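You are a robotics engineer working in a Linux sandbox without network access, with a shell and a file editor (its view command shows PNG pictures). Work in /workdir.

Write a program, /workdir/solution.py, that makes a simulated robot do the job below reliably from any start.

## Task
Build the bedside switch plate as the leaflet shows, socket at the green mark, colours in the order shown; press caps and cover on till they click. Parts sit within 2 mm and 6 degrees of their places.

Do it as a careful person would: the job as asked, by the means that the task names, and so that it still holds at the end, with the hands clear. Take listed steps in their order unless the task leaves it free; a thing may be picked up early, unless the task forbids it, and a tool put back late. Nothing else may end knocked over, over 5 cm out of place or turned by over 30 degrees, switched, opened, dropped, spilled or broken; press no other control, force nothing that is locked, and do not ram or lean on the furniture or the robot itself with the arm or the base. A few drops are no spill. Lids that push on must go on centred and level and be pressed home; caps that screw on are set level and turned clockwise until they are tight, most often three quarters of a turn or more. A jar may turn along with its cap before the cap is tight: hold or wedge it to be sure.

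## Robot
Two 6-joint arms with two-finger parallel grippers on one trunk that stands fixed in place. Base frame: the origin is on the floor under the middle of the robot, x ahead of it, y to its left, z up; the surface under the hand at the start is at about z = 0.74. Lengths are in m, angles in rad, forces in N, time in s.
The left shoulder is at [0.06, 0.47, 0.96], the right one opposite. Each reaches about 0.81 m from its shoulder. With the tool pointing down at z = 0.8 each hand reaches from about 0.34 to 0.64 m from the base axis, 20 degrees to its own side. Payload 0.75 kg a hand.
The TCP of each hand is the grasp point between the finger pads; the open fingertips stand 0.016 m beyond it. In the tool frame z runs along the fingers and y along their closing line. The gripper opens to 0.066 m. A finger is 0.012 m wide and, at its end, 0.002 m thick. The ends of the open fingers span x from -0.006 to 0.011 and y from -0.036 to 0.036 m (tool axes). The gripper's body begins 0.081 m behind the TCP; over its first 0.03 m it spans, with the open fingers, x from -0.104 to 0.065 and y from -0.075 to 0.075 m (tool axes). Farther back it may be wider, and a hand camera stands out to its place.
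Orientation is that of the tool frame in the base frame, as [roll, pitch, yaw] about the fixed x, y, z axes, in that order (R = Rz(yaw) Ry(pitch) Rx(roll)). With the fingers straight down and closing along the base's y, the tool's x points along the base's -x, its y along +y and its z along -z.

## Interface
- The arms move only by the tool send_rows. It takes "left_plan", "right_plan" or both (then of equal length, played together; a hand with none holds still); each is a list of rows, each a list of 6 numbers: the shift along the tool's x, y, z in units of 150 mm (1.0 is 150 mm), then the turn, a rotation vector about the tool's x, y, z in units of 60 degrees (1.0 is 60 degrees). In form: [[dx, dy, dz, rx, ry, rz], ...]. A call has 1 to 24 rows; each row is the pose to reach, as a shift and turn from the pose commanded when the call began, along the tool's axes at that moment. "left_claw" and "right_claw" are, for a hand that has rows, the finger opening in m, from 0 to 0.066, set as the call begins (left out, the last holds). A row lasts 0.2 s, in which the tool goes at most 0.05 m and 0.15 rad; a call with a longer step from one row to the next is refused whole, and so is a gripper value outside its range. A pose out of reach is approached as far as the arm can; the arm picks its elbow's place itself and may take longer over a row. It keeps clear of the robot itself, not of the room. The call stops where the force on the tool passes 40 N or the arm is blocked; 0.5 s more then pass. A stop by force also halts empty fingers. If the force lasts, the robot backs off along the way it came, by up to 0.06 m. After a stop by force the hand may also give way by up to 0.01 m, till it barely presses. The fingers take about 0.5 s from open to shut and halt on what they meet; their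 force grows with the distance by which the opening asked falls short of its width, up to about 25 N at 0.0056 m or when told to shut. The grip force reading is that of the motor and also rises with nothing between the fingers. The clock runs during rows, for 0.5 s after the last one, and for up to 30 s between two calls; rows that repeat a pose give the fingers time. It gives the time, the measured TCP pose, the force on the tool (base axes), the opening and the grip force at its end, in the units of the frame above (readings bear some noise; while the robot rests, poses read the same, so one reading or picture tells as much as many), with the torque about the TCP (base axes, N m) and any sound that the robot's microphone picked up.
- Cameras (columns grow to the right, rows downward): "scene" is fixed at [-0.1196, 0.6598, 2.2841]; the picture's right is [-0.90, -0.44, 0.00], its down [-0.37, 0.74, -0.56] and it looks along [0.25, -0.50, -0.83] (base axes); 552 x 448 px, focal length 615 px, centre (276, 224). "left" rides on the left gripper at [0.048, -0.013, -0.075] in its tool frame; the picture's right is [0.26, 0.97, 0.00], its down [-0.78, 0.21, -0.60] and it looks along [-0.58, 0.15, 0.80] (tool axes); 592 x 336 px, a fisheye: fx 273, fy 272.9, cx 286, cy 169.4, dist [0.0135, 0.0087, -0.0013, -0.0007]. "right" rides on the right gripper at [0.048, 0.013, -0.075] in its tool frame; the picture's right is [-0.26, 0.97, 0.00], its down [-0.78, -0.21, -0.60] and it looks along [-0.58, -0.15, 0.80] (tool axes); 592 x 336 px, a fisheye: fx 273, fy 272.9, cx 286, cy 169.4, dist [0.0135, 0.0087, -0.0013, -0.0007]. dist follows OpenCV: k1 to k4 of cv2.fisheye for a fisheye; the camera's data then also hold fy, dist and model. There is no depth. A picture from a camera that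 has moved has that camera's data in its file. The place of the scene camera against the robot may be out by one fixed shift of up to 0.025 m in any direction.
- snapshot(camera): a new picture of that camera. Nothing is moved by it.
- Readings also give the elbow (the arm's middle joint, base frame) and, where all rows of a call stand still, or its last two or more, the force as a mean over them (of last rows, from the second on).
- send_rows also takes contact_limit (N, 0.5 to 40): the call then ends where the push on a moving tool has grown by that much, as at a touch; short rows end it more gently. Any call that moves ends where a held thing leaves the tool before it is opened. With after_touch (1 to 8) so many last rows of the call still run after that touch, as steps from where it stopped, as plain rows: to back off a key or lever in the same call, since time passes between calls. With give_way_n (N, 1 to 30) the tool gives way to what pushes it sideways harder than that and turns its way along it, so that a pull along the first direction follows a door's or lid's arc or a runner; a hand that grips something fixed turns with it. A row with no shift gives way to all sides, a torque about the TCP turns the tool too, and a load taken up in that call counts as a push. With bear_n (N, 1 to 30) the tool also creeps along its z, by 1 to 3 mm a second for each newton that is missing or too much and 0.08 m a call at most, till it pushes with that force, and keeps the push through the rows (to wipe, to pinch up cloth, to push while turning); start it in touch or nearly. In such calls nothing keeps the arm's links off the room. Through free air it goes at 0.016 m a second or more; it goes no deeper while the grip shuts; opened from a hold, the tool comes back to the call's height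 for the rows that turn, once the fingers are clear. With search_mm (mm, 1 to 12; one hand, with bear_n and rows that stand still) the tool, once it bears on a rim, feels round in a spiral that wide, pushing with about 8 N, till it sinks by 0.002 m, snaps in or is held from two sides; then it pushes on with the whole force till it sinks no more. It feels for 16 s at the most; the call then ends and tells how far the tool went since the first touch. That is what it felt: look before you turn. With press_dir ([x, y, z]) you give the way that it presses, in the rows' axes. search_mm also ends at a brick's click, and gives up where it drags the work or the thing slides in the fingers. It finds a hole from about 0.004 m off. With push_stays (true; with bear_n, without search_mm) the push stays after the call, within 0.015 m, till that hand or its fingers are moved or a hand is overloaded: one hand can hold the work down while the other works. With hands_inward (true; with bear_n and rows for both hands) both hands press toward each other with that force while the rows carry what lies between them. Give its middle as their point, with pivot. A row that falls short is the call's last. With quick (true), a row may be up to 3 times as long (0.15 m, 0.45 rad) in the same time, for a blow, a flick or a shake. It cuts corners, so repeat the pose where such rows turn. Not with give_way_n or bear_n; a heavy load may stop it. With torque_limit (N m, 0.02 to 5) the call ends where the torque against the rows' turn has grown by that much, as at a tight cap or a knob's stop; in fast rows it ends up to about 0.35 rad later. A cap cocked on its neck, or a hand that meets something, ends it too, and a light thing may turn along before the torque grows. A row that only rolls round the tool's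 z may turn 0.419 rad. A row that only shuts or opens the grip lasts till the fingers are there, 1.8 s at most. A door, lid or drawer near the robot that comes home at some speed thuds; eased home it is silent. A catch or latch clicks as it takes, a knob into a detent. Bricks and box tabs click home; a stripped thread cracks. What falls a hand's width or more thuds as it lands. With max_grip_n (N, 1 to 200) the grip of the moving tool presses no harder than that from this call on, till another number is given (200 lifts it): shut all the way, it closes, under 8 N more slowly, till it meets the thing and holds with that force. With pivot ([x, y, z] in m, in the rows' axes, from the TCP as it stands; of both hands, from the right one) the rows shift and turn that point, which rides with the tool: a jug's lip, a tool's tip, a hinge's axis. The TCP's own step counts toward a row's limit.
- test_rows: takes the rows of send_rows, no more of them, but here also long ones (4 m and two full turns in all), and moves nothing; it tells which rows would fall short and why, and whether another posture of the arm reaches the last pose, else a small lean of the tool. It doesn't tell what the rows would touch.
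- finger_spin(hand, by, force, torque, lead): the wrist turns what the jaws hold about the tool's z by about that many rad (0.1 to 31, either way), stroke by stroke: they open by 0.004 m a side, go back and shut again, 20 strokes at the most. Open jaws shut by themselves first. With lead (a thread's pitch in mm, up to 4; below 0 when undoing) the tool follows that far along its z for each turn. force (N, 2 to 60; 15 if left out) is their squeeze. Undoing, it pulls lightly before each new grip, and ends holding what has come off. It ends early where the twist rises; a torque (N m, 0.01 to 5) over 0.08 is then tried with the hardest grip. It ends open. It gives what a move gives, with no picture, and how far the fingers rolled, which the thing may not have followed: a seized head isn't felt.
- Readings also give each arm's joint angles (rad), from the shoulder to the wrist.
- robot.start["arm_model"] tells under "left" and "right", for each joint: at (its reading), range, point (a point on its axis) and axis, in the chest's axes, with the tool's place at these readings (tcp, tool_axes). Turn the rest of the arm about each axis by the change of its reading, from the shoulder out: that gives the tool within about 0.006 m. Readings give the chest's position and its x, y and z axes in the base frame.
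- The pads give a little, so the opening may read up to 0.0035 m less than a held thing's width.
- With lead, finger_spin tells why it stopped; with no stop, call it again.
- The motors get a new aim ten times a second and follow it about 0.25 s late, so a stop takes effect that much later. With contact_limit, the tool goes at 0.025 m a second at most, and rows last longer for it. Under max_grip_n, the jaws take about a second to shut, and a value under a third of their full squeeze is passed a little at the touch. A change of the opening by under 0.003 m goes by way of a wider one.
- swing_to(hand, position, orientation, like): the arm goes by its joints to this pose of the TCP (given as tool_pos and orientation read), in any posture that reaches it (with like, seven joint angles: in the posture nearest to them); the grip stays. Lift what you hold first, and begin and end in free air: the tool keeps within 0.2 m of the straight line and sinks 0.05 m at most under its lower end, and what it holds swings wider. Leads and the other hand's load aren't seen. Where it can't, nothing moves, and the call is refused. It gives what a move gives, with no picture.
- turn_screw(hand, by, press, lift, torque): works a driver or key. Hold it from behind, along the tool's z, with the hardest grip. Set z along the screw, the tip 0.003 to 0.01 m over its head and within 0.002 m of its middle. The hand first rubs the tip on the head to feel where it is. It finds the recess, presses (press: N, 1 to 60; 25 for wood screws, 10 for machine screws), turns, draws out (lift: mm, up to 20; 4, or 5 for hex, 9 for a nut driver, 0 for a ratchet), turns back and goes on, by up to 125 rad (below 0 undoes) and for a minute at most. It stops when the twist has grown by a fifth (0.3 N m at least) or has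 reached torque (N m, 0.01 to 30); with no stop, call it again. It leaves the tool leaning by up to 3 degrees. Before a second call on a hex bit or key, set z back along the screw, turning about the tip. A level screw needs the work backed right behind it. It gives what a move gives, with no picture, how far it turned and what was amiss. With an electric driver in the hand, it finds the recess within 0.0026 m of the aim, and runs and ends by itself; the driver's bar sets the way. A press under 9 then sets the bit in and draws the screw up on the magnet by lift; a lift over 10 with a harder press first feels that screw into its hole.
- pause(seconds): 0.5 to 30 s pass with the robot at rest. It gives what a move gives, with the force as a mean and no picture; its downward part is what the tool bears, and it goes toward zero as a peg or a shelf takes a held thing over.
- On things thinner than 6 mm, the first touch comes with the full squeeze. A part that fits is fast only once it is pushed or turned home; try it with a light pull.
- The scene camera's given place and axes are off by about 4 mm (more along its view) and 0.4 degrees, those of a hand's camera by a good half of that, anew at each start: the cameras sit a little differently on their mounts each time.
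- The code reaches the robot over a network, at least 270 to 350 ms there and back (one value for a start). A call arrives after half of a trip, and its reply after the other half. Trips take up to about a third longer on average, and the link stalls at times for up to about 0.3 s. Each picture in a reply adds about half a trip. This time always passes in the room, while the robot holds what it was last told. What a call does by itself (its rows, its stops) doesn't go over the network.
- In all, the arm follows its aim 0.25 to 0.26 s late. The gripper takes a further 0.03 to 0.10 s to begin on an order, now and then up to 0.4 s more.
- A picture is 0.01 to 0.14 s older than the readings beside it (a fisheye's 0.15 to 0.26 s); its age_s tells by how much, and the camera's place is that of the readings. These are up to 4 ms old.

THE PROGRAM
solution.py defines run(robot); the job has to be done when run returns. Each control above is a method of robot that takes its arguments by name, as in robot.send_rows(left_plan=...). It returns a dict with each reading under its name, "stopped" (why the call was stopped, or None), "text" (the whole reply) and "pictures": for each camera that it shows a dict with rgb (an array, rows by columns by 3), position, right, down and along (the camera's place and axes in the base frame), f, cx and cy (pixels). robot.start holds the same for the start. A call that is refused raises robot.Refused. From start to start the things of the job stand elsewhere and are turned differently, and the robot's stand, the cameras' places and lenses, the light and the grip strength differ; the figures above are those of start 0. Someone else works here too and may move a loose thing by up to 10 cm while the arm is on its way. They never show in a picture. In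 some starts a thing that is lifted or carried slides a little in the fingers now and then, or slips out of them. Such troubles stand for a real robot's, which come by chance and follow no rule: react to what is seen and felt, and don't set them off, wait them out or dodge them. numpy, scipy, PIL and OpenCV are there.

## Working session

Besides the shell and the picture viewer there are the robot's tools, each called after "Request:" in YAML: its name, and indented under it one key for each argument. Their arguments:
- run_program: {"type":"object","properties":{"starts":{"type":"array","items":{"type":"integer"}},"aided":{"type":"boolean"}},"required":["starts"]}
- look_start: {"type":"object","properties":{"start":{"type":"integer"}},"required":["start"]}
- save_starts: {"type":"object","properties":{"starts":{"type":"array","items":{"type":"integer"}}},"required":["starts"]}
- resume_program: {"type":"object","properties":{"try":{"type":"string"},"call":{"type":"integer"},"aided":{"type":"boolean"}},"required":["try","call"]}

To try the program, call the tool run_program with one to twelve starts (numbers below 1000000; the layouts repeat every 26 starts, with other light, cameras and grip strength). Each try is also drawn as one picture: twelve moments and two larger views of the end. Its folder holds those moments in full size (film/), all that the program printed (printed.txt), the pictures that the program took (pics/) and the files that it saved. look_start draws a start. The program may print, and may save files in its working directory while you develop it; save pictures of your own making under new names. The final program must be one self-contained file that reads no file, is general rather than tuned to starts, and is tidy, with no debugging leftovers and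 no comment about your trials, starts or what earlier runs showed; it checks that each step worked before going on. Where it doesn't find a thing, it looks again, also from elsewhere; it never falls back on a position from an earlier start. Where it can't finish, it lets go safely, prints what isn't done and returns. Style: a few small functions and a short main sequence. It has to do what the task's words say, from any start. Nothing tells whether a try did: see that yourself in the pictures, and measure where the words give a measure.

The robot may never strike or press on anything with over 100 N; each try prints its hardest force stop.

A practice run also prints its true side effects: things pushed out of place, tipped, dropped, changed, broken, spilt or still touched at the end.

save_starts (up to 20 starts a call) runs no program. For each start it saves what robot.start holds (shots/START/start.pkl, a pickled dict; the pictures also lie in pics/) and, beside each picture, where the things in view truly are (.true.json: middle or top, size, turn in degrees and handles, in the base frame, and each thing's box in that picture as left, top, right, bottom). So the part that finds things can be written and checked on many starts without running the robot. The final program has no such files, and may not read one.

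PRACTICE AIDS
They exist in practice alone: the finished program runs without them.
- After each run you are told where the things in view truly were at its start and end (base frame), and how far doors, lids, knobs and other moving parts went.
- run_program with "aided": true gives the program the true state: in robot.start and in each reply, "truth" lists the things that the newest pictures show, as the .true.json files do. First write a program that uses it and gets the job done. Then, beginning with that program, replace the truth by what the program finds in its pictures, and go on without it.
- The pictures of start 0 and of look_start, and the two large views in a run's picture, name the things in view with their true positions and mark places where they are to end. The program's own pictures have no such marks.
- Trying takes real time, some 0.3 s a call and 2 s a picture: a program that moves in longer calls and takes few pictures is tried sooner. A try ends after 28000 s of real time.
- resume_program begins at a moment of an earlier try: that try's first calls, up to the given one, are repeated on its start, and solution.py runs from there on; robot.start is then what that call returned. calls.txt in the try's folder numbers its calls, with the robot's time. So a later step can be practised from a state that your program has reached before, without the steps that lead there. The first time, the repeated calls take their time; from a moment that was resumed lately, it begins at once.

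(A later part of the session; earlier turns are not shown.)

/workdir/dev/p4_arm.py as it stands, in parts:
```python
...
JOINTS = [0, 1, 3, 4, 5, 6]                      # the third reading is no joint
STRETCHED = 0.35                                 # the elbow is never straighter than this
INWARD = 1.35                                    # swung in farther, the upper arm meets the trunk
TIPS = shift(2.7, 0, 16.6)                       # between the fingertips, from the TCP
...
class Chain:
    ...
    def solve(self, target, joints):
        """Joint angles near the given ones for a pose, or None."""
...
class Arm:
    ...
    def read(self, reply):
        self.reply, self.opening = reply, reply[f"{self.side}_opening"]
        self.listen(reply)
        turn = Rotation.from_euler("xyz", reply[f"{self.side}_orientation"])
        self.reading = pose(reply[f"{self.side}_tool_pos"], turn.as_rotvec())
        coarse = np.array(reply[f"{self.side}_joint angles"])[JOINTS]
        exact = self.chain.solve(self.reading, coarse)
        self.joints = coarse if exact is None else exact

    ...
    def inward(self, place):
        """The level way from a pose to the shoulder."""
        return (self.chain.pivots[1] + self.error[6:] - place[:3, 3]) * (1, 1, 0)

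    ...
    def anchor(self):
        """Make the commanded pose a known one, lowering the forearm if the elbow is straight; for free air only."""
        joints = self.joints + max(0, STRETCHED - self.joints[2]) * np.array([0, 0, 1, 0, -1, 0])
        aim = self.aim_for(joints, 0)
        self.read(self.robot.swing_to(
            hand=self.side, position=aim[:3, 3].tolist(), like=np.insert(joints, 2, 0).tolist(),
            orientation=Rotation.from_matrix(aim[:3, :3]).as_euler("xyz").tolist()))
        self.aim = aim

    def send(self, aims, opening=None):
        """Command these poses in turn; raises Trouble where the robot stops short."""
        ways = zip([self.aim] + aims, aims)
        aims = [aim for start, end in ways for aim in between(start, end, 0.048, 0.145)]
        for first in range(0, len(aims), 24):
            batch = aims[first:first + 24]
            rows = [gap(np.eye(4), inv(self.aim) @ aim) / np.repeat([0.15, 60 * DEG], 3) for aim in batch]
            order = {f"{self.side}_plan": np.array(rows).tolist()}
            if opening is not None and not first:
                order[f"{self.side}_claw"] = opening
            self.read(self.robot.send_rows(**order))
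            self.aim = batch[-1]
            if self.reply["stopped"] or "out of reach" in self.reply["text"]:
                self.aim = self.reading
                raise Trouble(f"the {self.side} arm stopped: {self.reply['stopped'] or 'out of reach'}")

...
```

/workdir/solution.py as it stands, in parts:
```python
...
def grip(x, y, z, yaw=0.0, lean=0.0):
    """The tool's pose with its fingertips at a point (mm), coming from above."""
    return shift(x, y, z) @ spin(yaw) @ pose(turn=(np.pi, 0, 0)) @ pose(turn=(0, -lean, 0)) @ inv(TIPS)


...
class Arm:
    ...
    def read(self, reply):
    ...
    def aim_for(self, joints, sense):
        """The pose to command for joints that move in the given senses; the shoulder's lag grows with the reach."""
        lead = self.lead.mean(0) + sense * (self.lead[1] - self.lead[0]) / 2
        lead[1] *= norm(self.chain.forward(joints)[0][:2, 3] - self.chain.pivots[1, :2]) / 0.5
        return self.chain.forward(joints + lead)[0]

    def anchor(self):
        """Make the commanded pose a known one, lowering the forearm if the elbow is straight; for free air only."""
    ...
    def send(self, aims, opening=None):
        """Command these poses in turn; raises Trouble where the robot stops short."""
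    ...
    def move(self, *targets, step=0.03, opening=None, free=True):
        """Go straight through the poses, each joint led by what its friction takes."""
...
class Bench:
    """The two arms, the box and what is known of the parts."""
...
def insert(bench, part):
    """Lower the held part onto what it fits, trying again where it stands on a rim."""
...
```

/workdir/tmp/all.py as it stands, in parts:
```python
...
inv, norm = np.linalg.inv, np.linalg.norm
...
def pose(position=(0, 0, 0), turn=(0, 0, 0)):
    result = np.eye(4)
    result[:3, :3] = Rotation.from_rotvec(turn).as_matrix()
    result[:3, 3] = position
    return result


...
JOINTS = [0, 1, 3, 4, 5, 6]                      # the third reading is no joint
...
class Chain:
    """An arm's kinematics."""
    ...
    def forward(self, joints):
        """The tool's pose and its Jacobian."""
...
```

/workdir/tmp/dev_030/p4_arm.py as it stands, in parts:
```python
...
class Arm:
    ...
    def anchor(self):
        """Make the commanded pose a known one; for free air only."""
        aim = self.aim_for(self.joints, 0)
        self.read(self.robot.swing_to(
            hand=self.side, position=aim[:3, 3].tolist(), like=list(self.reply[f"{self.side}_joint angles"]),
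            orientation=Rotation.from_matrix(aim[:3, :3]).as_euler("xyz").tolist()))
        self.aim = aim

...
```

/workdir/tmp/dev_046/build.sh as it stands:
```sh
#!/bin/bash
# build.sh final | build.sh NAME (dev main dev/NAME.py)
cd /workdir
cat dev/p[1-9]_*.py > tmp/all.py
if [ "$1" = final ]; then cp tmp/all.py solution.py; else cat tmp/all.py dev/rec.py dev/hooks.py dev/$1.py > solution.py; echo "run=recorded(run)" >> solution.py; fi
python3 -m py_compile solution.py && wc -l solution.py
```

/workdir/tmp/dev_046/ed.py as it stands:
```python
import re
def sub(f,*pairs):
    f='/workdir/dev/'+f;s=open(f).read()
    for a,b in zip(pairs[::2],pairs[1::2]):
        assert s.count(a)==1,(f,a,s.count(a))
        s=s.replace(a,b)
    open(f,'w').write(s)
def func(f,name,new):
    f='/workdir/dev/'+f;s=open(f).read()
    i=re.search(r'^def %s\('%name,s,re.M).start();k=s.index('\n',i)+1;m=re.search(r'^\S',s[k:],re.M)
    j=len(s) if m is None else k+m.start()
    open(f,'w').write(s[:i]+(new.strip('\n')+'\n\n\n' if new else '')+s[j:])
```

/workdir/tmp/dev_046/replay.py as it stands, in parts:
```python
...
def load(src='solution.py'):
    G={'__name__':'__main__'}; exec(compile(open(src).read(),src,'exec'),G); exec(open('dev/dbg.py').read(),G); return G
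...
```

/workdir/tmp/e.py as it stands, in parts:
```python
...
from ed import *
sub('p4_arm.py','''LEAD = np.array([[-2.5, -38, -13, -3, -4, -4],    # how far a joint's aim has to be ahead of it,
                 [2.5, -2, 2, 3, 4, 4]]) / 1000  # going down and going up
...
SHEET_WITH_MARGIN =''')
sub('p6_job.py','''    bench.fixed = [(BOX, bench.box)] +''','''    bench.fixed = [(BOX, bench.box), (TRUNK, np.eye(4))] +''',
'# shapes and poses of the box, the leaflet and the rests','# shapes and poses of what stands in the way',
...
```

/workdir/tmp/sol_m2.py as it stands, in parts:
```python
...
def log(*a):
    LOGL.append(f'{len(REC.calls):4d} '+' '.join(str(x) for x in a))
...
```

View /workdir/tmp/a.png

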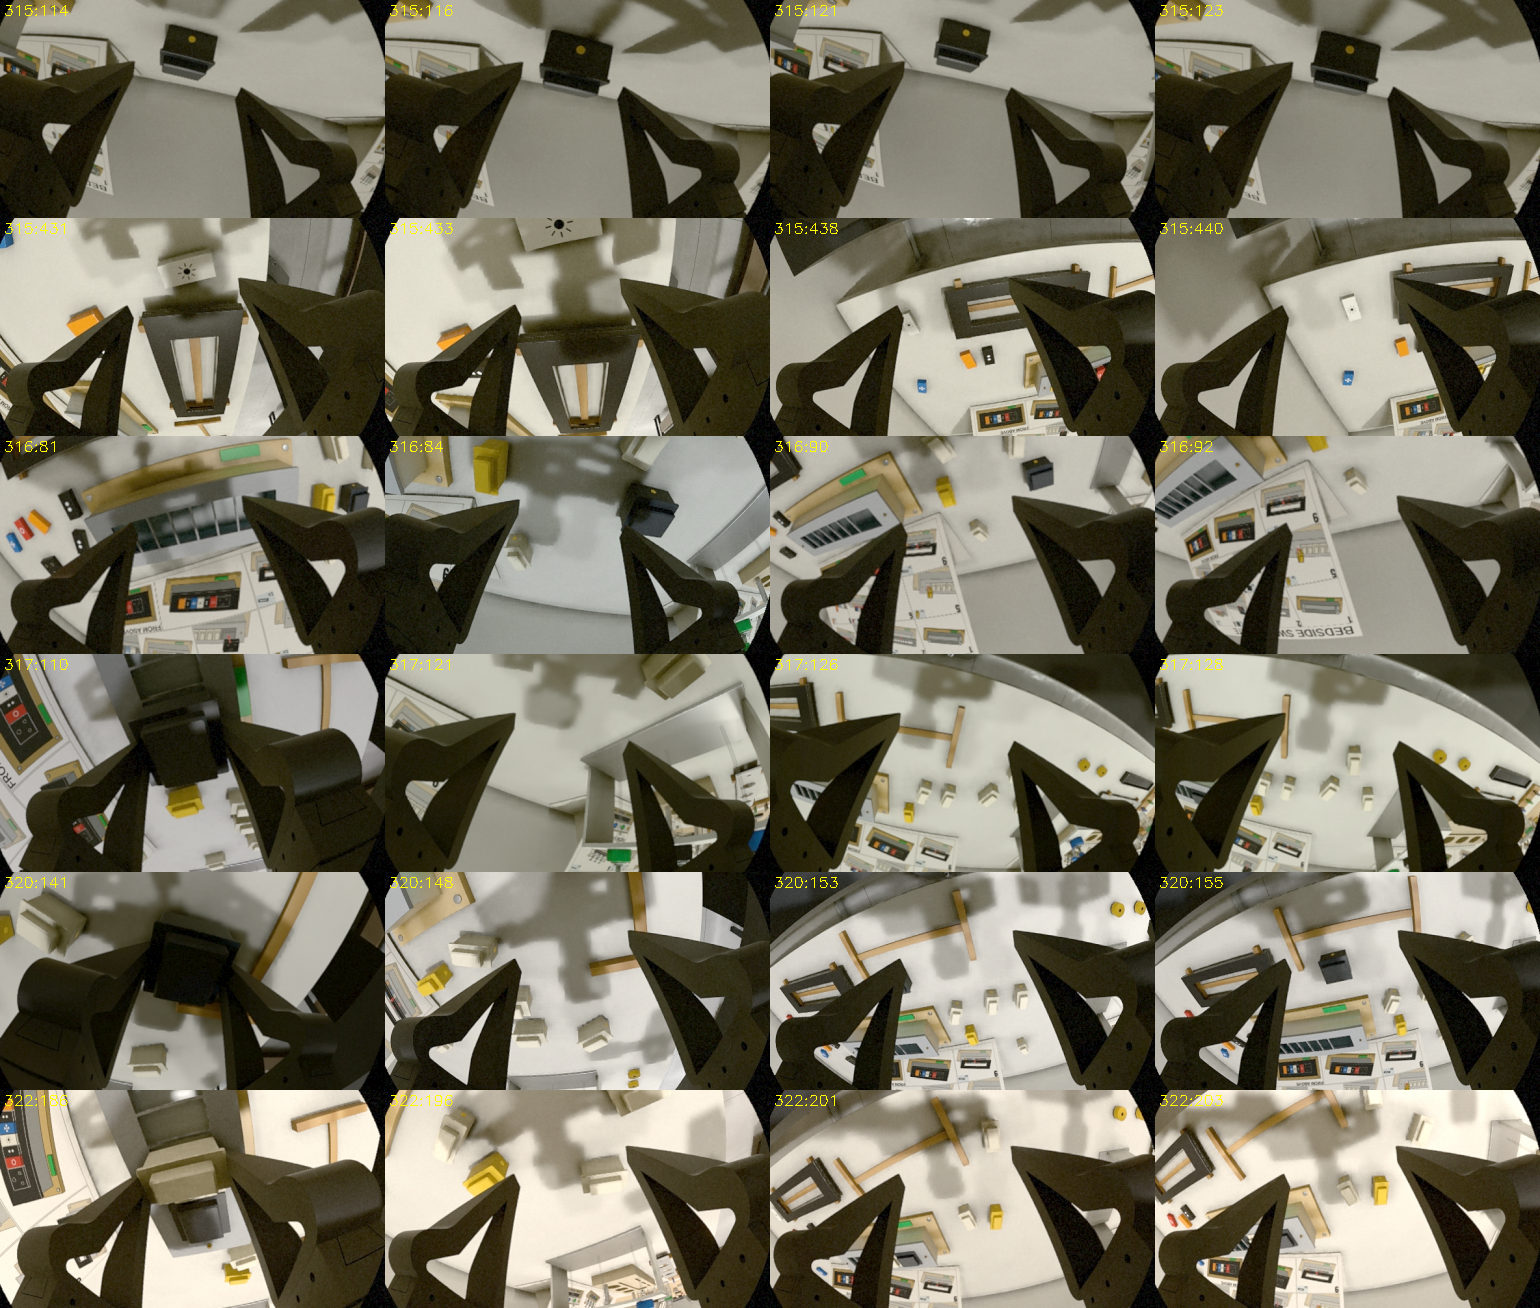

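Request:
save_starts:
  starts: [321]

```text
shots/321: start.pkl, pics/000_scene.true.json, pics/000_right.true.json, pics/000_left.true.json
```

```bash
cd /workdir; cp solution.py tmp/solution_047.py; python3 - <<'E'
import pickle
st=pickle.load(open('shots/321/start.pkl','rb'))
print({k:v for k,v in st.items() if k.endswith(('pos','angles','orientation','elbow'))})
src=open('tmp/solution_047.py').read()
src+=f'''
def run(robot):
    robot.start.setdefault("arm_model", {st["arm_model"]!r})
    b=Bench(robot)
    for i in range(4):
        b.left.anchor(); b.right.anchor()
        try:
            b.left.move(grip(280, 180, 960, np.pi), step=0.04); print("ok", b.left.joints); break
        except Trouble as t:
            print(t, b.left.joints, b.left.reply["text"])
'''
open('solution.py','w').write(src)
E
```

```text
{'left_tool_pos': [0.2854, -0.0477, 0.9723], 'left_orientation': [3.128, -0.005, -3.141], 'left_joint angles': [1.161, 1.021, 0.0, 0.187, 0.0, 1.948, 1.159], 'left_elbow': [0.1749, 0.2068, 1.0661], 'right_tool_pos': [0.3739, -0.43, 1.0954], 'right_orientation': [-3.138, -0.007, -3.14], 'right_joint angles': [0.127, -0.131, 0.0, 1.602, -0.002, 1.679, 0.126], 'right_elbow': [0.0799, -0.4672, 1.2647]}
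```

Request:
resume_program:
  try: "047_start321"
  call: 1

```text
start 321: the program ran to its end; ended at 16 s after 9 calls; force stops 0; side effects: none; picture: runs/049_start321/film.png
truly, at the start (base frame, m): grid frame middle [0.302, -0.027, 0.754], turned -83.0 degrees; wide socket module middle [0.627, -0.011, 0.757], turned -116.0 degrees; pilot lamp module middle [0.547, -0.009, 0.757], turned -83.0 degrees; switch module middle [0.424, -0.003, 0.757], turned -85.0 degrees; switch module middle [0.424, 0.076, 0.757], turned -66.0 degrees; switch module middle [0.432, 0.168, 0.757], turned -121.0 degrees; switch module middle [0.311, 0.147, 0.757], turned -74.0 degrees; switch module middle [0.63, 0.14, 0.757], turned -102.0 degrees; socket face middle [0.515, -0.473, 0.746], turned -67.0 degrees; orange lens middle [0.405, -0.465, 0.746], turned -79.0 degrees; red rocker middle [0.449, -0.562, 0.746], turned -76.0 degrees; black rocker middle [0.542, -0.409, 0.746], turned -95.0 degrees; white rocker middle [0.27, -0.496, 0.746], turned -92.0 degrees; blue rocker middle [0.382, -0.529, 0.746], turned -120.0 degrees; black rocker middle [0.437, -0.361, 0.746], turned -103.0 degrees; cover plate middle [0.308, -0.321, 0.757], turned -88.0 degrees
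truly, at the end (base frame, m): grid frame middle [0.302, -0.027, 0.754], turned -83.0 degrees; wide socket module middle [0.627, -0.011, 0.757], turned -116.0 degrees; pilot lamp module middle [0.547, -0.009, 0.757], turned -83.0 degrees; switch module middle [0.424, -0.003, 0.757], turned -85.0 degrees; switch module middle [0.424, 0.076, 0.757], turned -66.0 degrees; switch module middle [0.432, 0.168, 0.757], turned -121.0 degrees; switch module middle [0.311, 0.147, 0.757], turned -74.0 degrees; switch module middle [0.63, 0.14, 0.757], turned -102.0 degrees; socket face middle [0.515, -0.473, 0.746], turned -67.0 degrees; orange lens middle [0.405, -0.465, 0.746], turned -79.0 degrees; red rocker middle [0.449, -0.562, 0.746], turned -76.0 degrees; black rocker middle [0.542, -0.409, 0.746], turned -95.0 degrees; white rocker middle [0.27, -0.496, 0.746], turned -92.0 degrees; blue rocker middle [0.382, -0.529, 0.746], turned -120.0 degrees; black rocker middle [0.437, -0.361, 0.746], turned -103.0 degrees; cover plate middle [0.308, -0.321, 0.757], turned -88.0 degrees
the left arm stopped: out of reach [1.161 1.169 0.192 0.    1.777 1.159] t: 4.6
left_tool_pos: [0.297, -0.0743, 0.8852]
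left_orientation: [-3.138, 0.002, 3.141]
left_contact_force: [-0.2, 1.2, 4.1]
left_moment: [0.04, 0.08, -0.04]
left_opening: 0.066
left_grasp_force: 0.1
left_joint angles: [1.161, 1.169, 0.0, 0.192, 0.0, 1.777, 1.159]
left_elbow: [0.179, 0.195, 1.0222]
left hand out of reach, approached as far as the arm can: row 1 (row 1: joint 2, 3 at its end (1 is at the shoulder); short by 0.024 m and 0.017 rad)
right_tool_pos: [0.3739, -0.4301, 1.0955]
right_orientation: [-3.14, -0.007, -3.14]
right_contact_force: [-0.7, 0.4, -3.0]
right_moment: [-0.01, -0.28, -0.07]
right_opening: 0.066
right_grasp_force: 0.0
right_joint angles: [0.127, -0.133, 0.0, 1.602, -0.002, 1.679, 0.126]
right_elbow: [0.0792, -0.468, 1.265]
left joints allow a turn about the tool's z of: [4.189, -1.745]
chest position: [-0.0001, 0.0, 0.9602]
chest axes: [[1.0, 0.0, 0.0], [0.0, 1.0, 0.0], [0.0, 0.0, 1.0]]
the left arm stopped: stopped in row 12 (left hand): the arm was blocked; the commanded pose is now the measured one [1.15  1.241 0.096 0.    1.831 1.148] t: 10.7
left_tool_pos: [0.3008, -0.0686, 0.8715]
left_orientation: [3.119, -0.009, -3.141]
left_contact_force: [-4.9, 10.7, -5.0]
left_moment: [0.27, 0.03, -0.02]
left_opening: 0.066
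left_grasp_force: 0.1
left_joint angles: [1.15, 1.241, 0.0, 0.096, 0.0, 1.831, 1.148]
left_elbow: [0.184, 0.1931, 1.0011]
right_tool_pos: [0.3741, -0.4302, 1.0964]
right_orientation: [-3.14, -0.005, -3.141]
right_contact_force: [1.0, 0.9, 0.1]
right_moment: [-0.04, 0.19, -0.04]
right_opening: 0.066
right_grasp_force: 0.1
right_joint angles: [0.127, -0.133, 0.0, 1.6, -0.002, 1.681, 0.126]
right_elbow: [0.0792, -0.468, 1.265]
left joints allow a turn about the tool's z of: [4.189, -1.92]
chest position: [-0.0001, 0.0, 0.9602]
chest axes: [[1.0, 0.0, 0.0], [0.0, 1.0, 0.0], [0.0, 0.0, 1.0]]
stops so far: 1
stopped in row 12 (left hand): the arm was blocked; the commanded pose is now the measured one
ok [ 0.91991873  0.06060042  1.77448245 -0.00286007  1.31146638  0.91824335]
```

```bash
cd /workdir; cp tmp/solution_047.py solution.py; cat runs/048*/printed.txt | cut -c1-400 | head -50
```

```text
cat: 'runs/048*/printed.txt': No such file or directory
```

```bash
cd /workdir; export SRC=tmp/all.py OMP_NUM_THREADS=1; python3 - <<'E'
import pickle,glob,numpy as np
exec(open('tmp/all.py').read())
np.set_printoptions(precision=3,suppress=True)
S={}
for f in glob.glob('shots/*/start.pkl'): st=pickle.load(open(f,'rb'));S[int(f.split('/')[1])]=(st['left_joint angles'],st['right_joint angles'],st['left_tool_pos'])
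for f in glob.glob('runs/0[34]*/log.pkl'):
    st=pickle.load(open(f,'rb'))[0]
    if st.get('t',9)<.1: S[int(f.split('start')[1].split('/')[0])]=(st['left_joint angles'],st['right_joint angles'],st['left_tool_pos'])
print(len(S))
for s,v in sorted(S.items(),key=lambda kv:kv[1][0][3])[:16]: print(s,v[0],v[2])
print(np.percentile([v[0][3] for v in S.values()],[10,25,50,75,100]),min(v[1][3] for v in S.values()))
st=pickle.load(open('shots/321/start.pkl','rb'));c=Chain(st['arm_model']['left'],st['chest position']);print(c.limits.T,c.pivots)
j=np.array(st['left_joint angles'])[JOINTS]
for e in np.arange(0,.7,.05):
    q=j.copy();q[2]=e;print(round(e,2),round(np.linalg.det(c.forward(q)[1]),4),end='; ')
E
ls runs | grep 243; for d in runs/04[0-4]_start243; do echo $d; head -c 600 $d/printed.txt; head -6 $d/dev.txt 2>/dev/null| cut -c1-200; done
```

```text
81
321 [1.161, 1.021, 0.0, 0.187, 0.0, 1.948, 1.159] [0.2854, -0.0477, 0.9723]
243 [1.159, 1.021, 0.0, 0.187, 0.0, 1.95, 1.159] [0.2857, -0.0475, 0.9723]
258 [1.161, 1.005, 0.0, 0.222, 0.0, 1.932, 1.159] [0.2853, -0.0473, 0.9721]
16 [1.159, 0.997, 0.0, 0.241, 0.0, 1.92, 1.159] [0.2856, -0.0474, 0.9711]
306 [1.126, 0.86, 0.0, 0.251, 0.0, 2.047, 1.122] [0.2894, -0.0098, 1.0435]
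263 [1.129, 0.874, 0.0, 0.26, 0.0, 2.023, 1.127] [0.2894, -0.016, 1.0339]
281 [1.021, 0.969, 0.0, 0.291, 0.0, 1.897, 1.019] [0.3541, -0.0104, 0.9732]
248 [1.023, 0.967, 0.0, 0.297, 0.0, 1.894, 1.019] [0.354, -0.0106, 0.9727]
297 [1.157, 0.942, 0.0, 0.335, 0.0, 1.874, 1.155] [0.2867, -0.0454, 0.9758]
9 [1.155, 0.935, 0.0, 0.358, 0.0, 1.866, 1.154] [0.2865, -0.0443, 0.9728]
292 [1.021, 0.934, 0.0, 0.361, 0.0, 1.864, 1.018] [0.3535, -0.0091, 0.9726]
296 [1.155, 0.929, 0.0, 0.365, 0.002, 1.859, 1.154] [0.2865, -0.0447, 0.9743]
309 [1.019, 0.927, 0.0, 0.375, 0.002, 1.857, 1.018] [0.354, -0.0085, 0.9721]
13 [1.019, 0.916, 0.0, 0.396, 0.002, 1.847, 1.018] [0.3532, -0.0082, 0.9722]
18 [1.155, 0.915, 0.0, 0.398, 0.002, 1.847, 1.154] [0.2864, -0.0431, 0.973]
10 [1.155, 0.908, 0.0, 0.412, 0.0, 1.838, 1.152] [0.2863, -0.0428, 0.9725]
[0.335 0.471 0.581 0.668 1.805] 1.485
[[-3.054 -1.815  0.035 -3.054 -1.833 -3.054]
 [ 3.054  1.222  3.107  3.054  2.199  3.054]] [[ 0.06   0.47   0.912]
 [ 0.06   0.47   0.96 ]
 [ 0.174  0.207  1.066]
 [ 0.249  0.035  1.137]
 [ 0.286 -0.05   1.172]
 [ 0.286 -0.049  1.068]]
0.0 -0.009; 0.05 -0.0068; 0.1 -0.0045; 0.15 -0.0022; 0.2 0.0002; 0.25 0.0027; 0.3 0.0051; 0.35 0.0076; 0.4 0.0101; 0.45 0.0126; 0.5 0.015; 0.55 0.0174; 0.6 0.0197; 0.65 0.0219; 035_start243
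037_start243
038_start243
039_start243
040_start243
041_start243
runs/040_start243
straight 0.17
1 [1.159, 1.019, 0.0, 0.19, 0.0, 1.95, 1.159] [0.2856, -0.047, 0.9731] None chest axes: [[1.0, 0.0, 0.0], [0.0, 1.0, 0.0], [0.0, 0.0, 1.0]]
-2 [1.161, 1.082, 0.0, 0.033, 0.0, 2.058, 1.157] [0.2824, -0.0398, 0.9802] None chest axes: [[1.0, 0.0, 0.0], [0.0, 1.0, 0.0], [0.0, 0.0, 1.0]]
1 [1.161, 1.084, 0.0, 0.031, -0.002, 2.089, 1.157] [0.28, -0.0342, 0.9806] None chest axes: [[1.0, 0.0, 0.0], [0.0, 1.0, 0.0], [0.0, 0.0, 1.0]]
-2 [1.161, 1.084, 0.0, 0.031, -0.002, 2.093, 1.157] [0.2796, -0.0336, 0.9806] None chest axes: [[1.0, 0.0, 0.0], [0.0, 1.0, 0.0], [0.0, 0.0, 1.0]]
1 [1.161, 1   1 TEXT ['left hand out of reach, approached as far as the arm can: row 1 (row 1: the arm is stretched; short by 0.011 m and 0.0 rad)']
runs/041_start243
[1.16 1.02 0.19 0.   1.95 1.16]
[1.159, 1.072, 0.0, 0.23, 0.0, 1.855, 1.159] None [0.2912, -0.0598, 0.9309]
[0.92 0.06 1.78 0.   1.3  0.91]
   2 move l [282.7 180.0 976.6] miss [-0.2 -0.7 0.5 -0.1 0.0 -0.0] F [9 -12 3] o66.0
```

```bash
cd /workdir; for n in 038 039 040 041; do echo == $n; diff <(cat tmp/solution_047.py) runs/${n}_start243/solution.py | grep '^>' | tail -22 | cut -c1-170; cut -c1-150 runs/${n}_start243/printed.txt | head -14; done | head -130
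```

```text
== 038
>     log('PICK',part.name,arm.side,fmt(gap(np.eye(4),part.pose)*U,0),'z',fmt((part.pose@hold)[:3,2],3),width); return o(b,part,arm,hold,width)
> _fn('pick',_pick)
> def _survey(o,b,*a,**k):
>     t=time.time(); n=len(DATA); r=o(b,*a,**k)
>     for d in DATA[n:]: d.update(kind='survey',group=n)
>     log('SURVEY','%.0fs'%(time.time()-t),'; '.join(p.name[:8]+fmt(gap(np.eye(4),p.pose)[[0,1,5]]*U[[0,1,5]],0) for p in b.parts if p.pose is not None and not p.seated))
> _fn('survey',_survey)
> def _tr(o,s,*a):
>     log('TROUBLE',*a); o(s,*a)
> _wrap(Trouble,'__init__',_tr)
> def _bi(o,s,*a):
>     global B
>     B=s; o(s,*a)
> _wrap(Bench,'__init__',_bi)
> def _dump(o,s):
>     o(s); pickle.dump(DATA,open('data.pkl','wb'))
> _wrap(Rec,'dump',_dump)
> def run(robot):
>     b=Bench(robot)
>     print(b.left.joints.round(2)); b.left.anchor(); print(b.left.joints.round(2), b.left.reply['stopped'], b.left.reply['left_tool_pos'])
>     b.left.move(grip(280, 180, 960, np.pi), step=0.04); print(b.left.joints.round(2))
> run=recorded(run)
[1.16 1.02 0.19 0.   1.95 1.16]
[1.16 0.93 0.35 0.   1.89 1.16] None [0.2828, -0.0405, 0.9797]
EXC Trouble('the left arm stopped: stopped in row 9 (left hand): the arm was blocked; the commanded pose is now the measured one')
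== 039
> def _survey(o,b,*a,**k):
>     t=time.time(); n=len(DATA); r=o(b,*a,**k)
>     for d in DATA[n:]: d.update(kind='survey',group=n)
>     log('SURVEY','%.0fs'%(time.time()-t),'; '.join(p.name[:8]+fmt(gap(np.eye(4),p.pose)[[0,1,5]]*U[[0,1,5]],0) for p in b.parts if p.pose is not None and not p.seated))
> _fn('survey',_survey)
> def _tr(o,s,*a):
>     log('TROUBLE',*a); o(s,*a)
> _wrap(Trouble,'__init__',_tr)
> def _bi(o,s,*a):
>     global B
>     B=s; o(s,*a)
> _wrap(Bench,'__init__',_bi)
> def _dump(o,s):
>     o(s); pickle.dump(DATA,open('data.pkl','wb'))
> _wrap(Rec,'dump',_dump)
> def run(robot):
>     b=Bench(robot); a=b.left
>     t=grip(280, 180, 960, np.pi); j=a.joints_for(t)
>     print(j.round(2))
>     a.read(robot.swing_to(hand='left',position=t[:3,3].tolist(),like=np.insert(j,2,0).tolist(),orientation=Rotation.from_matrix(t[:3,:3]).as_euler('xyz').tolist()))
>     print(a.reply['left_joint angles'],a.reply['left_tool_pos'],a.reply['stopped'],a.reply['t'])
> run=recorded(run)
[0.92 0.06 1.78 0.   1.3  0.91]
[1.091, 1.049, 0.0, 0.035, 0.0, 2.11, 1.089] [0.3112, -0.013, 0.9985] None 2.7
== 040
>     log('SURVEY','%.0fs'%(time.time()-t),'; '.join(p.name[:8]+fmt(gap(np.eye(4),p.pose)[[0,1,5]]*U[[0,1,5]],0) for p in b.parts if p.pose is not None and not p.seated))
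> _fn('survey',_survey)
> def _tr(o,s,*a):
>     log('TROUBLE',*a); o(s,*a)
> _wrap(Trouble,'__init__',_tr)
> def _bi(o,s,*a):
>     global B
>     B=s; o(s,*a)
> _wrap(Bench,'__init__',_bi)
> def _dump(o,s):
>     o(s); pickle.dump(DATA,open('data.pkl','wb'))
> _wrap(Rec,'dump',_dump)
> def run(robot):
>     b=Bench(robot); a=b.left
>     e=np.arange(0,0.6,0.01); print('straight',e[np.argmax([norm((a.chain.forward(np.r_[a.joints[:2],x,0,a.joints[4],0])[0]@shift(z=-190))[:3,3]-a.chain.pivots[1]) for x
>     for k in range(4):
>         out=-a.reading[:3,:3].T@a.inward(a.reading)*0.04/0.15
>         for s in (1,-2):
>             a.read(robot.send_rows(left_plan=[list(out*s/2)+[0,0,0],list(out*s)+[0,0,0]]))
>             print(s,a.reply['left_joint angles'],a.reply['left_tool_pos'],a.reply['stopped'],a.reply['text'].split('\n')[-1][:100])
>         if a.reply['left_joint angles'][3]>0.4: break
> run=recorded(run)
straight 0.17
1 [1.159, 1.019, 0.0, 0.19, 0.0, 1.95, 1.159] [0.2856, -0.047, 0.9731] None chest axes: [[1.0, 0.0, 0.0], [0.0, 1.0, 0.0], [0.0, 0.0, 1.0]]
-2 [1.161, 1.082, 0.0, 0.033, 0.0, 2.058, 1.157] [0.2824, -0.0398, 0.9802] None chest axes: [[1.0, 0.0, 0.0], [0.0, 1.0, 0.0], [0.0, 0.0, 1.0]]
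1 [1.161, 1.084, 0.0, 0.031, -0.002, 2.089, 1.157] [0.28, -0.0342, 0.9806] None chest axes: [[1.0, 0.0, 0.0], [0.0, 1.0, 0.0], [0.0, 0.0, 1.0]]
-2 [1.161, 1.084, 0.0, 0.031, -0.002, 2.093, 1.157] [0.2796, -0.0336, 0.9806] None chest axes: [[1.0, 0.0, 0.0], [0.0, 1.0, 0.0], [0.0, 0.0, 1.0]]
1 [1.161, 1.084, 0.0, 0.03, -0.002, 2.093, 1.157] [0.2797, -0.0336, 0.9807] None chest axes: [[1.0, 0.0, 0.0], [0.0, 1.0, 0.0], [0.0, 0.0, 1.0]]
-2 [1.161, 1.084, 0.0, 0.03, -0.002, 2.093, 1.157] [0.2797, -0.0336, 0.9807] None chest axes: [[1.0, 0.0, 0.0], [0.0, 1.0, 0.0], [0.0, 0.0, 1.0]]
1 [1.161, 1.086, 0.0, 0.028, -0.002, 2.093, 1.157] [0.2797, -0.0336, 0.9806] None chest axes: [[1.0, 0.0, 0.0], [0.0, 1.0, 0.0], [0.0, 0.0, 1.0]]
-2 [1.161, 1.086, 0.0, 0.028, -0.002, 2.093, 1.157] [0.2797, -0.0336, 0.9806] None chest axes: [[1.0, 0.0, 0.0], [0.0, 1.0, 0.0], [0.0, 0.0, 1.0]]
== 041
>     log('PICK',part.name,arm.side,fmt(gap(np.eye(4),part.pose)*U,0),'z',fmt((part.pose@hold)[:3,2],3),width); return o(b,part,arm,hold,width)
> _fn('pick',_pick)
> def _survey(o,b,*a,**k):
>     t=time.time(); n=len(DATA); r=o(b,*a,**k)
>     for d in DATA[n:]: d.update(kind='survey',group=n)
>     log('SURVEY','%.0fs'%(time.time()-t),'; '.join(p.name[:8]+fmt(gap(np.eye(4),p.pose)[[0,1,5]]*U[[0,1,5]],0) for p in b.parts if p.pose is not None and not p.seated))
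> _fn('survey',_survey)
> def _tr(o,s,*a):
>     log('TROUBLE',*a); o(s,*a)
> _wrap(Trouble,'__init__',_tr)
> def _bi(o,s,*a):
>     global B
>     B=s; o(s,*a)
> _wrap(Bench,'__init__',_bi)
> def _dump(o,s):
>     o(s); pickle.dump(DATA,open('data.pkl','wb'))
> _wrap(Rec,'dump',_dump)
> def run(robot):
>     b=Bench(robot)
>     print(b.left.joints.round(2)); b.left.anchor(); print(b.left.reply['left_joint angles'], b.left.reply['stopped'], b.left.reply['left_tool_pos'])
>     b.left.move(grip(280, 180, 960, np.pi), step=0.04); print(b.left.joints.round(2))
> run=recorded(run)
[1.16 1.02 0.19 0.   1.95 1.16]
[1.159, 1.072, 0.0, 0.23, 0.0, 1.855, 1.159] None [0.2912, -0.0598, 0.9309]
[0.92 0.06 1.78 0.   1.3  0.91]
```

```bash
cd /workdir; cat > tmp/mk321.py <<'E'
import pickle,sys
st=pickle.load(open('shots/321/start.pkl','rb'))
src=open(sys.argv[1]).read()+f'\nMODEL={st["arm_model"]!r}\n'+open('tmp/body321.py').read()
open('solution.py','w').write(src)
E
cat > tmp/body321.py <<'E'
def run(robot):
    robot.start.setdefault("arm_model", MODEL)
    b=Bench(robot); a=b.left
    def J(): return np.array(a.reply['left_joint angles'])[JOINTS]
    def show(t): print(t, J().round(3), a.reply['left_tool_pos'], a.reply['stopped'], 'OOR'*('out of reach' in a.reply['text']))
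    def swing(j):
        aim=a.aim_for(j,0)
        try: a.read(robot.swing_to(hand='left',position=aim[:3,3].tolist(),like=np.insert(j,2,0).tolist(),orientation=Rotation.from_matrix(aim[:3,:3]).as_euler('xyz').tolist())); a.aim=aim
        except robot.Refused as e: print('refused',str(e)[:100])
    def q(s,e): return np.array([1.16,s,e,0,3.156-s-e,1.159])
    def rows(js):
        try: a.send([a.aim_for(j,0) for j in js])
        except Trouble as t: print(str(t)[:60])
    show('start')
    for name in ('A','B','C','D'):
        rows([q(1.07,.195),q(1.07,.195),q(1.07,.195),q(1.04,.195),q(1.02,.195),q(.95,.35),q(.95,.35)]); show('wrong')
        swing(J()); show('anchored'); j=J(); s=j[1]+(j[2]-.195)*.48
        if name=='A': rows([q(s,.195),q(s+.06,.195),q(s-.02,.5),q(s-.12,.75)])
        if name=='B': rows([q(s+.08,.195),q(s-.08,.7)])
        if name=='C': swing(q(s+.08,.195)); show(' mid'); swing(q(s-.08,.7))
        if name=='D': rows([q(s+.04,.195),q(s+.08,.195),q(s+.12,.195)])
        show(name)
E
python3 tmp/mk321.py tmp/solution_047.py
```

```text
(no output)
```

Request:
resume_program:
  try: "047_start321"
  call: 1

```text
start 321: the program crashed; ended at 1 s after 0 calls; force stops 0; side effects: none; picture: runs/050_start321/film.png
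truly, at the start (base frame, m): grid frame middle [0.302, -0.027, 0.754], turned -83.0 degrees; wide socket module middle [0.627, -0.011, 0.757], turned -116.0 degrees; pilot lamp module middle [0.547, -0.009, 0.757], turned -83.0 degrees; switch module middle [0.424, -0.003, 0.757], turned -85.0 degrees; switch module middle [0.424, 0.076, 0.757], turned -66.0 degrees; switch module middle [0.432, 0.168, 0.757], turned -121.0 degrees; switch module middle [0.311, 0.147, 0.757], turned -74.0 degrees; switch module middle [0.63, 0.14, 0.757], turned -102.0 degrees; socket face middle [0.515, -0.473, 0.746], turned -67.0 degrees; orange lens middle [0.405, -0.465, 0.746], turned -79.0 degrees; red rocker middle [0.449, -0.562, 0.746], turned -76.0 degrees; black rocker middle [0.542, -0.409, 0.746], turned -95.0 degrees; white rocker middle [0.27, -0.496, 0.746], turned -92.0 degrees; blue rocker middle [0.382, -0.529, 0.746], turned -120.0 degrees; black rocker middle [0.437, -0.361, 0.746], turned -103.0 degrees; cover plate middle [0.308, -0.321, 0.757], turned -88.0 degrees
truly, at the end (base frame, m): grid frame middle [0.302, -0.027, 0.754], turned -83.0 degrees; wide socket module middle [0.627, -0.011, 0.757], turned -116.0 degrees; pilot lamp module middle [0.547, -0.009, 0.757], turned -83.0 degrees; switch module middle [0.424, -0.003, 0.757], turned -85.0 degrees; switch module middle [0.424, 0.076, 0.757], turned -66.0 degrees; switch module middle [0.432, 0.168, 0.757], turned -121.0 degrees; switch module middle [0.311, 0.147, 0.757], turned -74.0 degrees; switch module middle [0.63, 0.14, 0.757], turned -102.0 degrees; socket face middle [0.515, -0.473, 0.746], turned -67.0 degrees; orange lens middle [0.405, -0.465, 0.746], turned -79.0 degrees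; red rocker middle [0.449, -0.562, 0.746], turned -76.0 degrees; black rocker middle [0.542, -0.409, 0.746], turned -95.0 degrees; white rocker middle [0.27, -0.496, 0.746], turned -92.0 degrees; blue rocker middle [0.382, -0.529, 0.746], turned -120.0 degrees; black rocker middle [0.437, -0.361, 0.746], turned -103.0 degrees; cover plate middle [0.308, -0.321, 0.757], turned -88.0 degrees
start [1.161 1.11  0.136 0.    1.901 1.159] [0.2907, -0.0603, 0.9367] None 
Traceback (most recent call last):
  File "solution.py", line 1380, in run
    rows([q(1.07,.195),q(1.07,.195),q(1.07,.195),q(1.04,.195),q(1.02,.195),q(.95,.35),q(.95,.35)]); show('wrong')
    ~~~~^^^^^^^^^^^^^^^^^^^^^^^^^^^^^^^^^^^^^^^^^^^^^^^^^^^^^^^^^^^^^^^^^^^^^^^^^^^^^^^^^^^^^^^^^^
  File "solution.py", line 1376, in rows
    try: a.send([a.aim_for(j,0) for j in js])
         ~~~~~~^^^^^^^^^^^^^^^^^^^^^^^^^^^^^^
  File "solution.py", line 641, in send
    aims = [aim for start, end in ways for aim in between(start, end, 0.048, 0.145)]
                                                  ~~~~~~~^^^^^^^^^^^^^^^^^^^^^^^^^^
  File "solution.py", line 89, in between
    twist = gap(start, end)
  File "solution.py", line 69, in gap
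    turn = Rotation.from_matrix(end[:3, :3] @ start[:3, :3].T).as_rotvec()
                                              ~~~~~^^^^^^^^
TypeError: 'NoneType' object is not subscriptable
```

```bash
cd /workdir; cp tmp/solution_047.py solution.py
```

```text
(no output)
```

```bash
cd /workdir; sed -i "s/^    show('start')/    swing(J()); show('start')/" tmp/body321.py; python3 tmp/mk321.py tmp/solution_047.py
```

```text
(no output)
```

Request:
resume_program:
  try: "047_start321"
  call: 1

```text
start 321: the program ran to its end; ended at 25 s after 14 calls; force stops 0; side effects: none; picture: runs/051_start321/film.png
truly, at the start (base frame, m): grid frame middle [0.302, -0.027, 0.754], turned -83.0 degrees; wide socket module middle [0.627, -0.011, 0.757], turned -116.0 degrees; pilot lamp module middle [0.547, -0.009, 0.757], turned -83.0 degrees; switch module middle [0.424, -0.003, 0.757], turned -85.0 degrees; switch module middle [0.424, 0.076, 0.757], turned -66.0 degrees; switch module middle [0.432, 0.168, 0.757], turned -121.0 degrees; switch module middle [0.311, 0.147, 0.757], turned -74.0 degrees; switch module middle [0.63, 0.14, 0.757], turned -102.0 degrees; socket face middle [0.515, -0.473, 0.746], turned -67.0 degrees; orange lens middle [0.405, -0.465, 0.746], turned -79.0 degrees; red rocker middle [0.449, -0.562, 0.746], turned -76.0 degrees; black rocker middle [0.542, -0.409, 0.746], turned -95.0 degrees; white rocker middle [0.27, -0.496, 0.746], turned -92.0 degrees; blue rocker middle [0.382, -0.529, 0.746], turned -120.0 degrees; black rocker middle [0.437, -0.361, 0.746], turned -103.0 degrees; cover plate middle [0.308, -0.321, 0.757], turned -88.0 degrees
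truly, at the end (base frame, m): grid frame middle [0.302, -0.027, 0.754], turned -83.0 degrees; wide socket module middle [0.627, -0.011, 0.757], turned -116.0 degrees; pilot lamp module middle [0.547, -0.009, 0.757], turned -83.0 degrees; switch module middle [0.424, -0.003, 0.757], turned -85.0 degrees; switch module middle [0.424, 0.076, 0.757], turned -66.0 degrees; switch module middle [0.432, 0.168, 0.757], turned -121.0 degrees; switch module middle [0.311, 0.147, 0.757], turned -74.0 degrees; switch module middle [0.63, 0.14, 0.757], turned -102.0 degrees; socket face middle [0.515, -0.473, 0.746], turned -67.0 degrees; orange lens middle [0.405, -0.465, 0.746], turned -79.0 degrees; red rocker middle [0.449, -0.562, 0.746], turned -76.0 degrees; black rocker middle [0.542, -0.409, 0.746], turned -95.0 degrees; white rocker middle [0.27, -0.496, 0.746], turned -92.0 degrees; blue rocker middle [0.382, -0.529, 0.746], turned -120.0 degrees; black rocker middle [0.437, -0.361, 0.746], turned -103.0 degrees; cover plate middle [0.308, -0.321, 0.757], turned -88.0 degrees
start [1.161 1.121 0.159 0.002 1.89  1.159] [0.2905, -0.0599, 0.9239] None 
wrong [1.161 1.063 0.082 0.    1.995 1.159] [0.2855, -0.0477, 0.9781] None 
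anchored [1.161 1.056 0.152 0.    1.963 1.159] [0.2852, -0.048, 0.9629] None 
A [1.161 1.237 0.033 0.    1.911 1.159] [0.2923, -0.0632, 0.8912] None 
wrong [1.161 1.047 0.188 0.    1.937 1.159] [0.2861, -0.0501, 0.9578] None 
anchored [1.161 1.049 0.192 0.    1.934 1.159] [0.2863, -0.0499, 0.9558] None 
B [1.161 1.007 0.665 0.    1.51  1.161] [0.2899, -0.058, 0.8397] None 
wrong [1.161 1.038 0.213 0.    1.93  1.159] [0.2854, -0.0486, 0.9559] None 
anchored [1.161 1.028 0.258 0.    1.906 1.159] [0.2856, -0.0485, 0.949] None 
 mid [ 1.161  1.089  0.239 -0.002  1.803  1.159] [0.2942, -0.0679, 0.9185] None 
C [ 1.161  1.     0.696 -0.002  1.478  1.161] [0.2899, -0.0578, 0.8352] None 
wrong [ 1.161  0.941  0.408 -0.002  1.826  1.159] [0.2845, -0.047, 0.955] None 
anchored [ 1.161  0.939  0.414 -0.002  1.822  1.159] [0.2849, -0.0468, 0.954] None 
D [1.161 1.108 0.265 0.    1.765 1.159] [0.2952, -0.0707, 0.8989] None
```

```bash
cd /workdir; cp tmp/solution_047.py solution.py
```

```text
(no output)
```

```bash
cd /workdir; python3 - <<'E'
import sys;sys.path.insert(0,'dev')
from ed import *
sub('p4_arm.py','''STRETCHED = 0.35                                 # the elbow is never straighter than this
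''','''STRAIGHT, STRETCHED = 0.195, 0.35                # the elbow when straight, and as straight as it is used
''','''        exact = self.chain.solve(self.reading, coarse)
''','''        exact = self.chain.solve(self.reading, coarse) if coarse[2] > STRAIGHT else None
''','''        """Make the commanded pose a known one, lowering the forearm if the elbow is straight; for free air only."""
        joints = self.joints + max(0, STRETCHED - self.joints[2]) * np.array([0, 0, 1, 0, -1, 0])
        aim = self.aim_for(joints, 0)
''','''        """Make the commanded pose a known one; for free air only."""
        aim = self.aim_for(self.joints, 0)
''','like=np.insert(joints, 2, 0)','like=np.insert(self.joints, 2, 0)',
'''    def send(self, aims, opening=None):
''','''    def bend(self):
        """Fold a straight elbow the right way: stretch it fully, then draw the hand in as it sinks."""
        if self.joints[2] < STRETCHED:
            straight = self.joints + (STRAIGHT - self.joints[2]) * np.array([0, -0.5, 1, 0, -0.5, 0])
            high, sunk, bent = (self.aim_for(straight + (0, -up, fold, 0, up - fold, 0), 0)
                                for up, fold in ((0.1, 0), (0.05, 0), (0.1, 0.3)))
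            taut = pose(-0.004 * self.inward(high))
            self.send([taut @ high] * 4 + [sunk, bent, bent])

    def send(self, aims, opening=None):
''')
sub('p6_job.py','''    left.anchor()
    right.anchor()
''','''    for arm in (left, right):
        arm.anchor()
        arm.bend()
''')
E
dev/build.sh final; cat > tmp/body321.py <<'E'
def run(robot):
    robot.start.setdefault("arm_model", MODEL)
    b=Bench(robot); a=b.left
    def J(): return np.array(a.reply['left_joint angles'])[JOINTS]
    def show(t): print(t, J()[1:3].round(3), a.reply['left_tool_pos'][2], a.reply['stopped'] or '', 'OOR'*('out of reach' in a.reply['text']),round(norm(a.reply['left_contact_force'])),end=' | ')
    def q(s,e,y): return np.array([y,s,e,0,3.156-s-e,y])
    a.anchor(); show('start'); a.bend(); show('bent'); print()
    for s,e,y in ((1.02,.2,1.16),(1.02,.28,1.16),(1.02,.33,1.16),(1.02,.37,1.16),(.88,.3,1.126),(1.02,.3,1.02)):
        try:
            t=a.aim_for(q(s+.06,.195,y),0);t=pose(-.004*a.inward(t))@t
            a.send([t]*4+[a.aim_for(q(s+.03,.195,y),0)]+[a.aim_for(q(s-(e-.195)/2,e,y),0)]*2); show('wrong')
            a.anchor(); show('anch'); a.bend(); show('bent')
        except Trouble as t: show(str(t)[:40])
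        print()
    a.move(grip(280, 180, 960, np.pi), step=0.04); show('moved')
E
python3 tmp/mk321.py tmp/all.py
```

```text
1371 solution.py
```

Request:
resume_program:
  try: "047_start321"
  call: 1

```text
start 321: the program ran to its end; ended at 24 s after 13 calls; force stops 0; side effects: none; picture: runs/052_start321/film.png
truly, at the start (base frame, m): grid frame middle [0.302, -0.027, 0.754], turned -83.0 degrees; wide socket module middle [0.627, -0.011, 0.757], turned -116.0 degrees; pilot lamp module middle [0.547, -0.009, 0.757], turned -83.0 degrees; switch module middle [0.424, -0.003, 0.757], turned -85.0 degrees; switch module middle [0.424, 0.076, 0.757], turned -66.0 degrees; switch module middle [0.432, 0.168, 0.757], turned -121.0 degrees; switch module middle [0.311, 0.147, 0.757], turned -74.0 degrees; switch module middle [0.63, 0.14, 0.757], turned -102.0 degrees; socket face middle [0.515, -0.473, 0.746], turned -67.0 degrees; orange lens middle [0.405, -0.465, 0.746], turned -79.0 degrees; red rocker middle [0.449, -0.562, 0.746], turned -76.0 degrees; black rocker middle [0.542, -0.409, 0.746], turned -95.0 degrees; white rocker middle [0.27, -0.496, 0.746], turned -92.0 degrees; blue rocker middle [0.382, -0.529, 0.746], turned -120.0 degrees; black rocker middle [0.437, -0.361, 0.746], turned -103.0 degrees; cover plate middle [0.308, -0.321, 0.757], turned -88.0 degrees
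truly, at the end (base frame, m): grid frame middle [0.302, -0.027, 0.754], turned -83.0 degrees; wide socket module middle [0.627, -0.011, 0.757], turned -116.0 degrees; pilot lamp module middle [0.547, -0.009, 0.757], turned -83.0 degrees; switch module middle [0.424, -0.003, 0.757], turned -85.0 degrees; switch module middle [0.424, 0.076, 0.757], turned -66.0 degrees; switch module middle [0.432, 0.168, 0.757], turned -121.0 degrees; switch module middle [0.311, 0.147, 0.757], turned -74.0 degrees; switch module middle [0.63, 0.14, 0.757], turned -102.0 degrees; socket face middle [0.515, -0.473, 0.746], turned -67.0 degrees; orange lens middle [0.405, -0.465, 0.746], turned -79.0 degrees; red rocker middle [0.449, -0.562, 0.746], turned -76.0 degrees; black rocker middle [0.542, -0.409, 0.746], turned -95.0 degrees; white rocker middle [0.27, -0.496, 0.746], turned -92.0 degrees; blue rocker middle [0.382, -0.529, 0.746], turned -120.0 degrees; black rocker middle [0.437, -0.361, 0.746], turned -103.0 degrees; cover plate middle [0.308, -0.321, 0.757], turned -88.0 degrees
start [1.121 0.159] 0.9239   9 | bent [1.213 0.033] 0.9055   20 | 
the left arm stopped: out of reach [1.133 0.154] 0.9181  OOR 10 | 
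the left arm stopped: out of reach [1.094 0.187] 0.9306  OOR 7 | 
wrong [1.044 0.033] 1.0021   14 | anch [1.044 0.04 ] 1.0003   12 | bent [1.077 0.033] 0.9837   22 | 
the left arm stopped: out of reach [1.084 0.161] 0.9442  OOR 4 | 
wrong [0.791 0.363] 1.0505   25 | anch [0.789 0.382] 1.0463   21 | bent [0.789 0.382] 1.0463   21 | 
wrong [0.96  0.351] 0.9607   7 | anch [0.958 0.356] 0.9602   2 | bent [0.958 0.356] 0.9602   2 | 
moved [0.063 1.775] 0.9766   15 |
```

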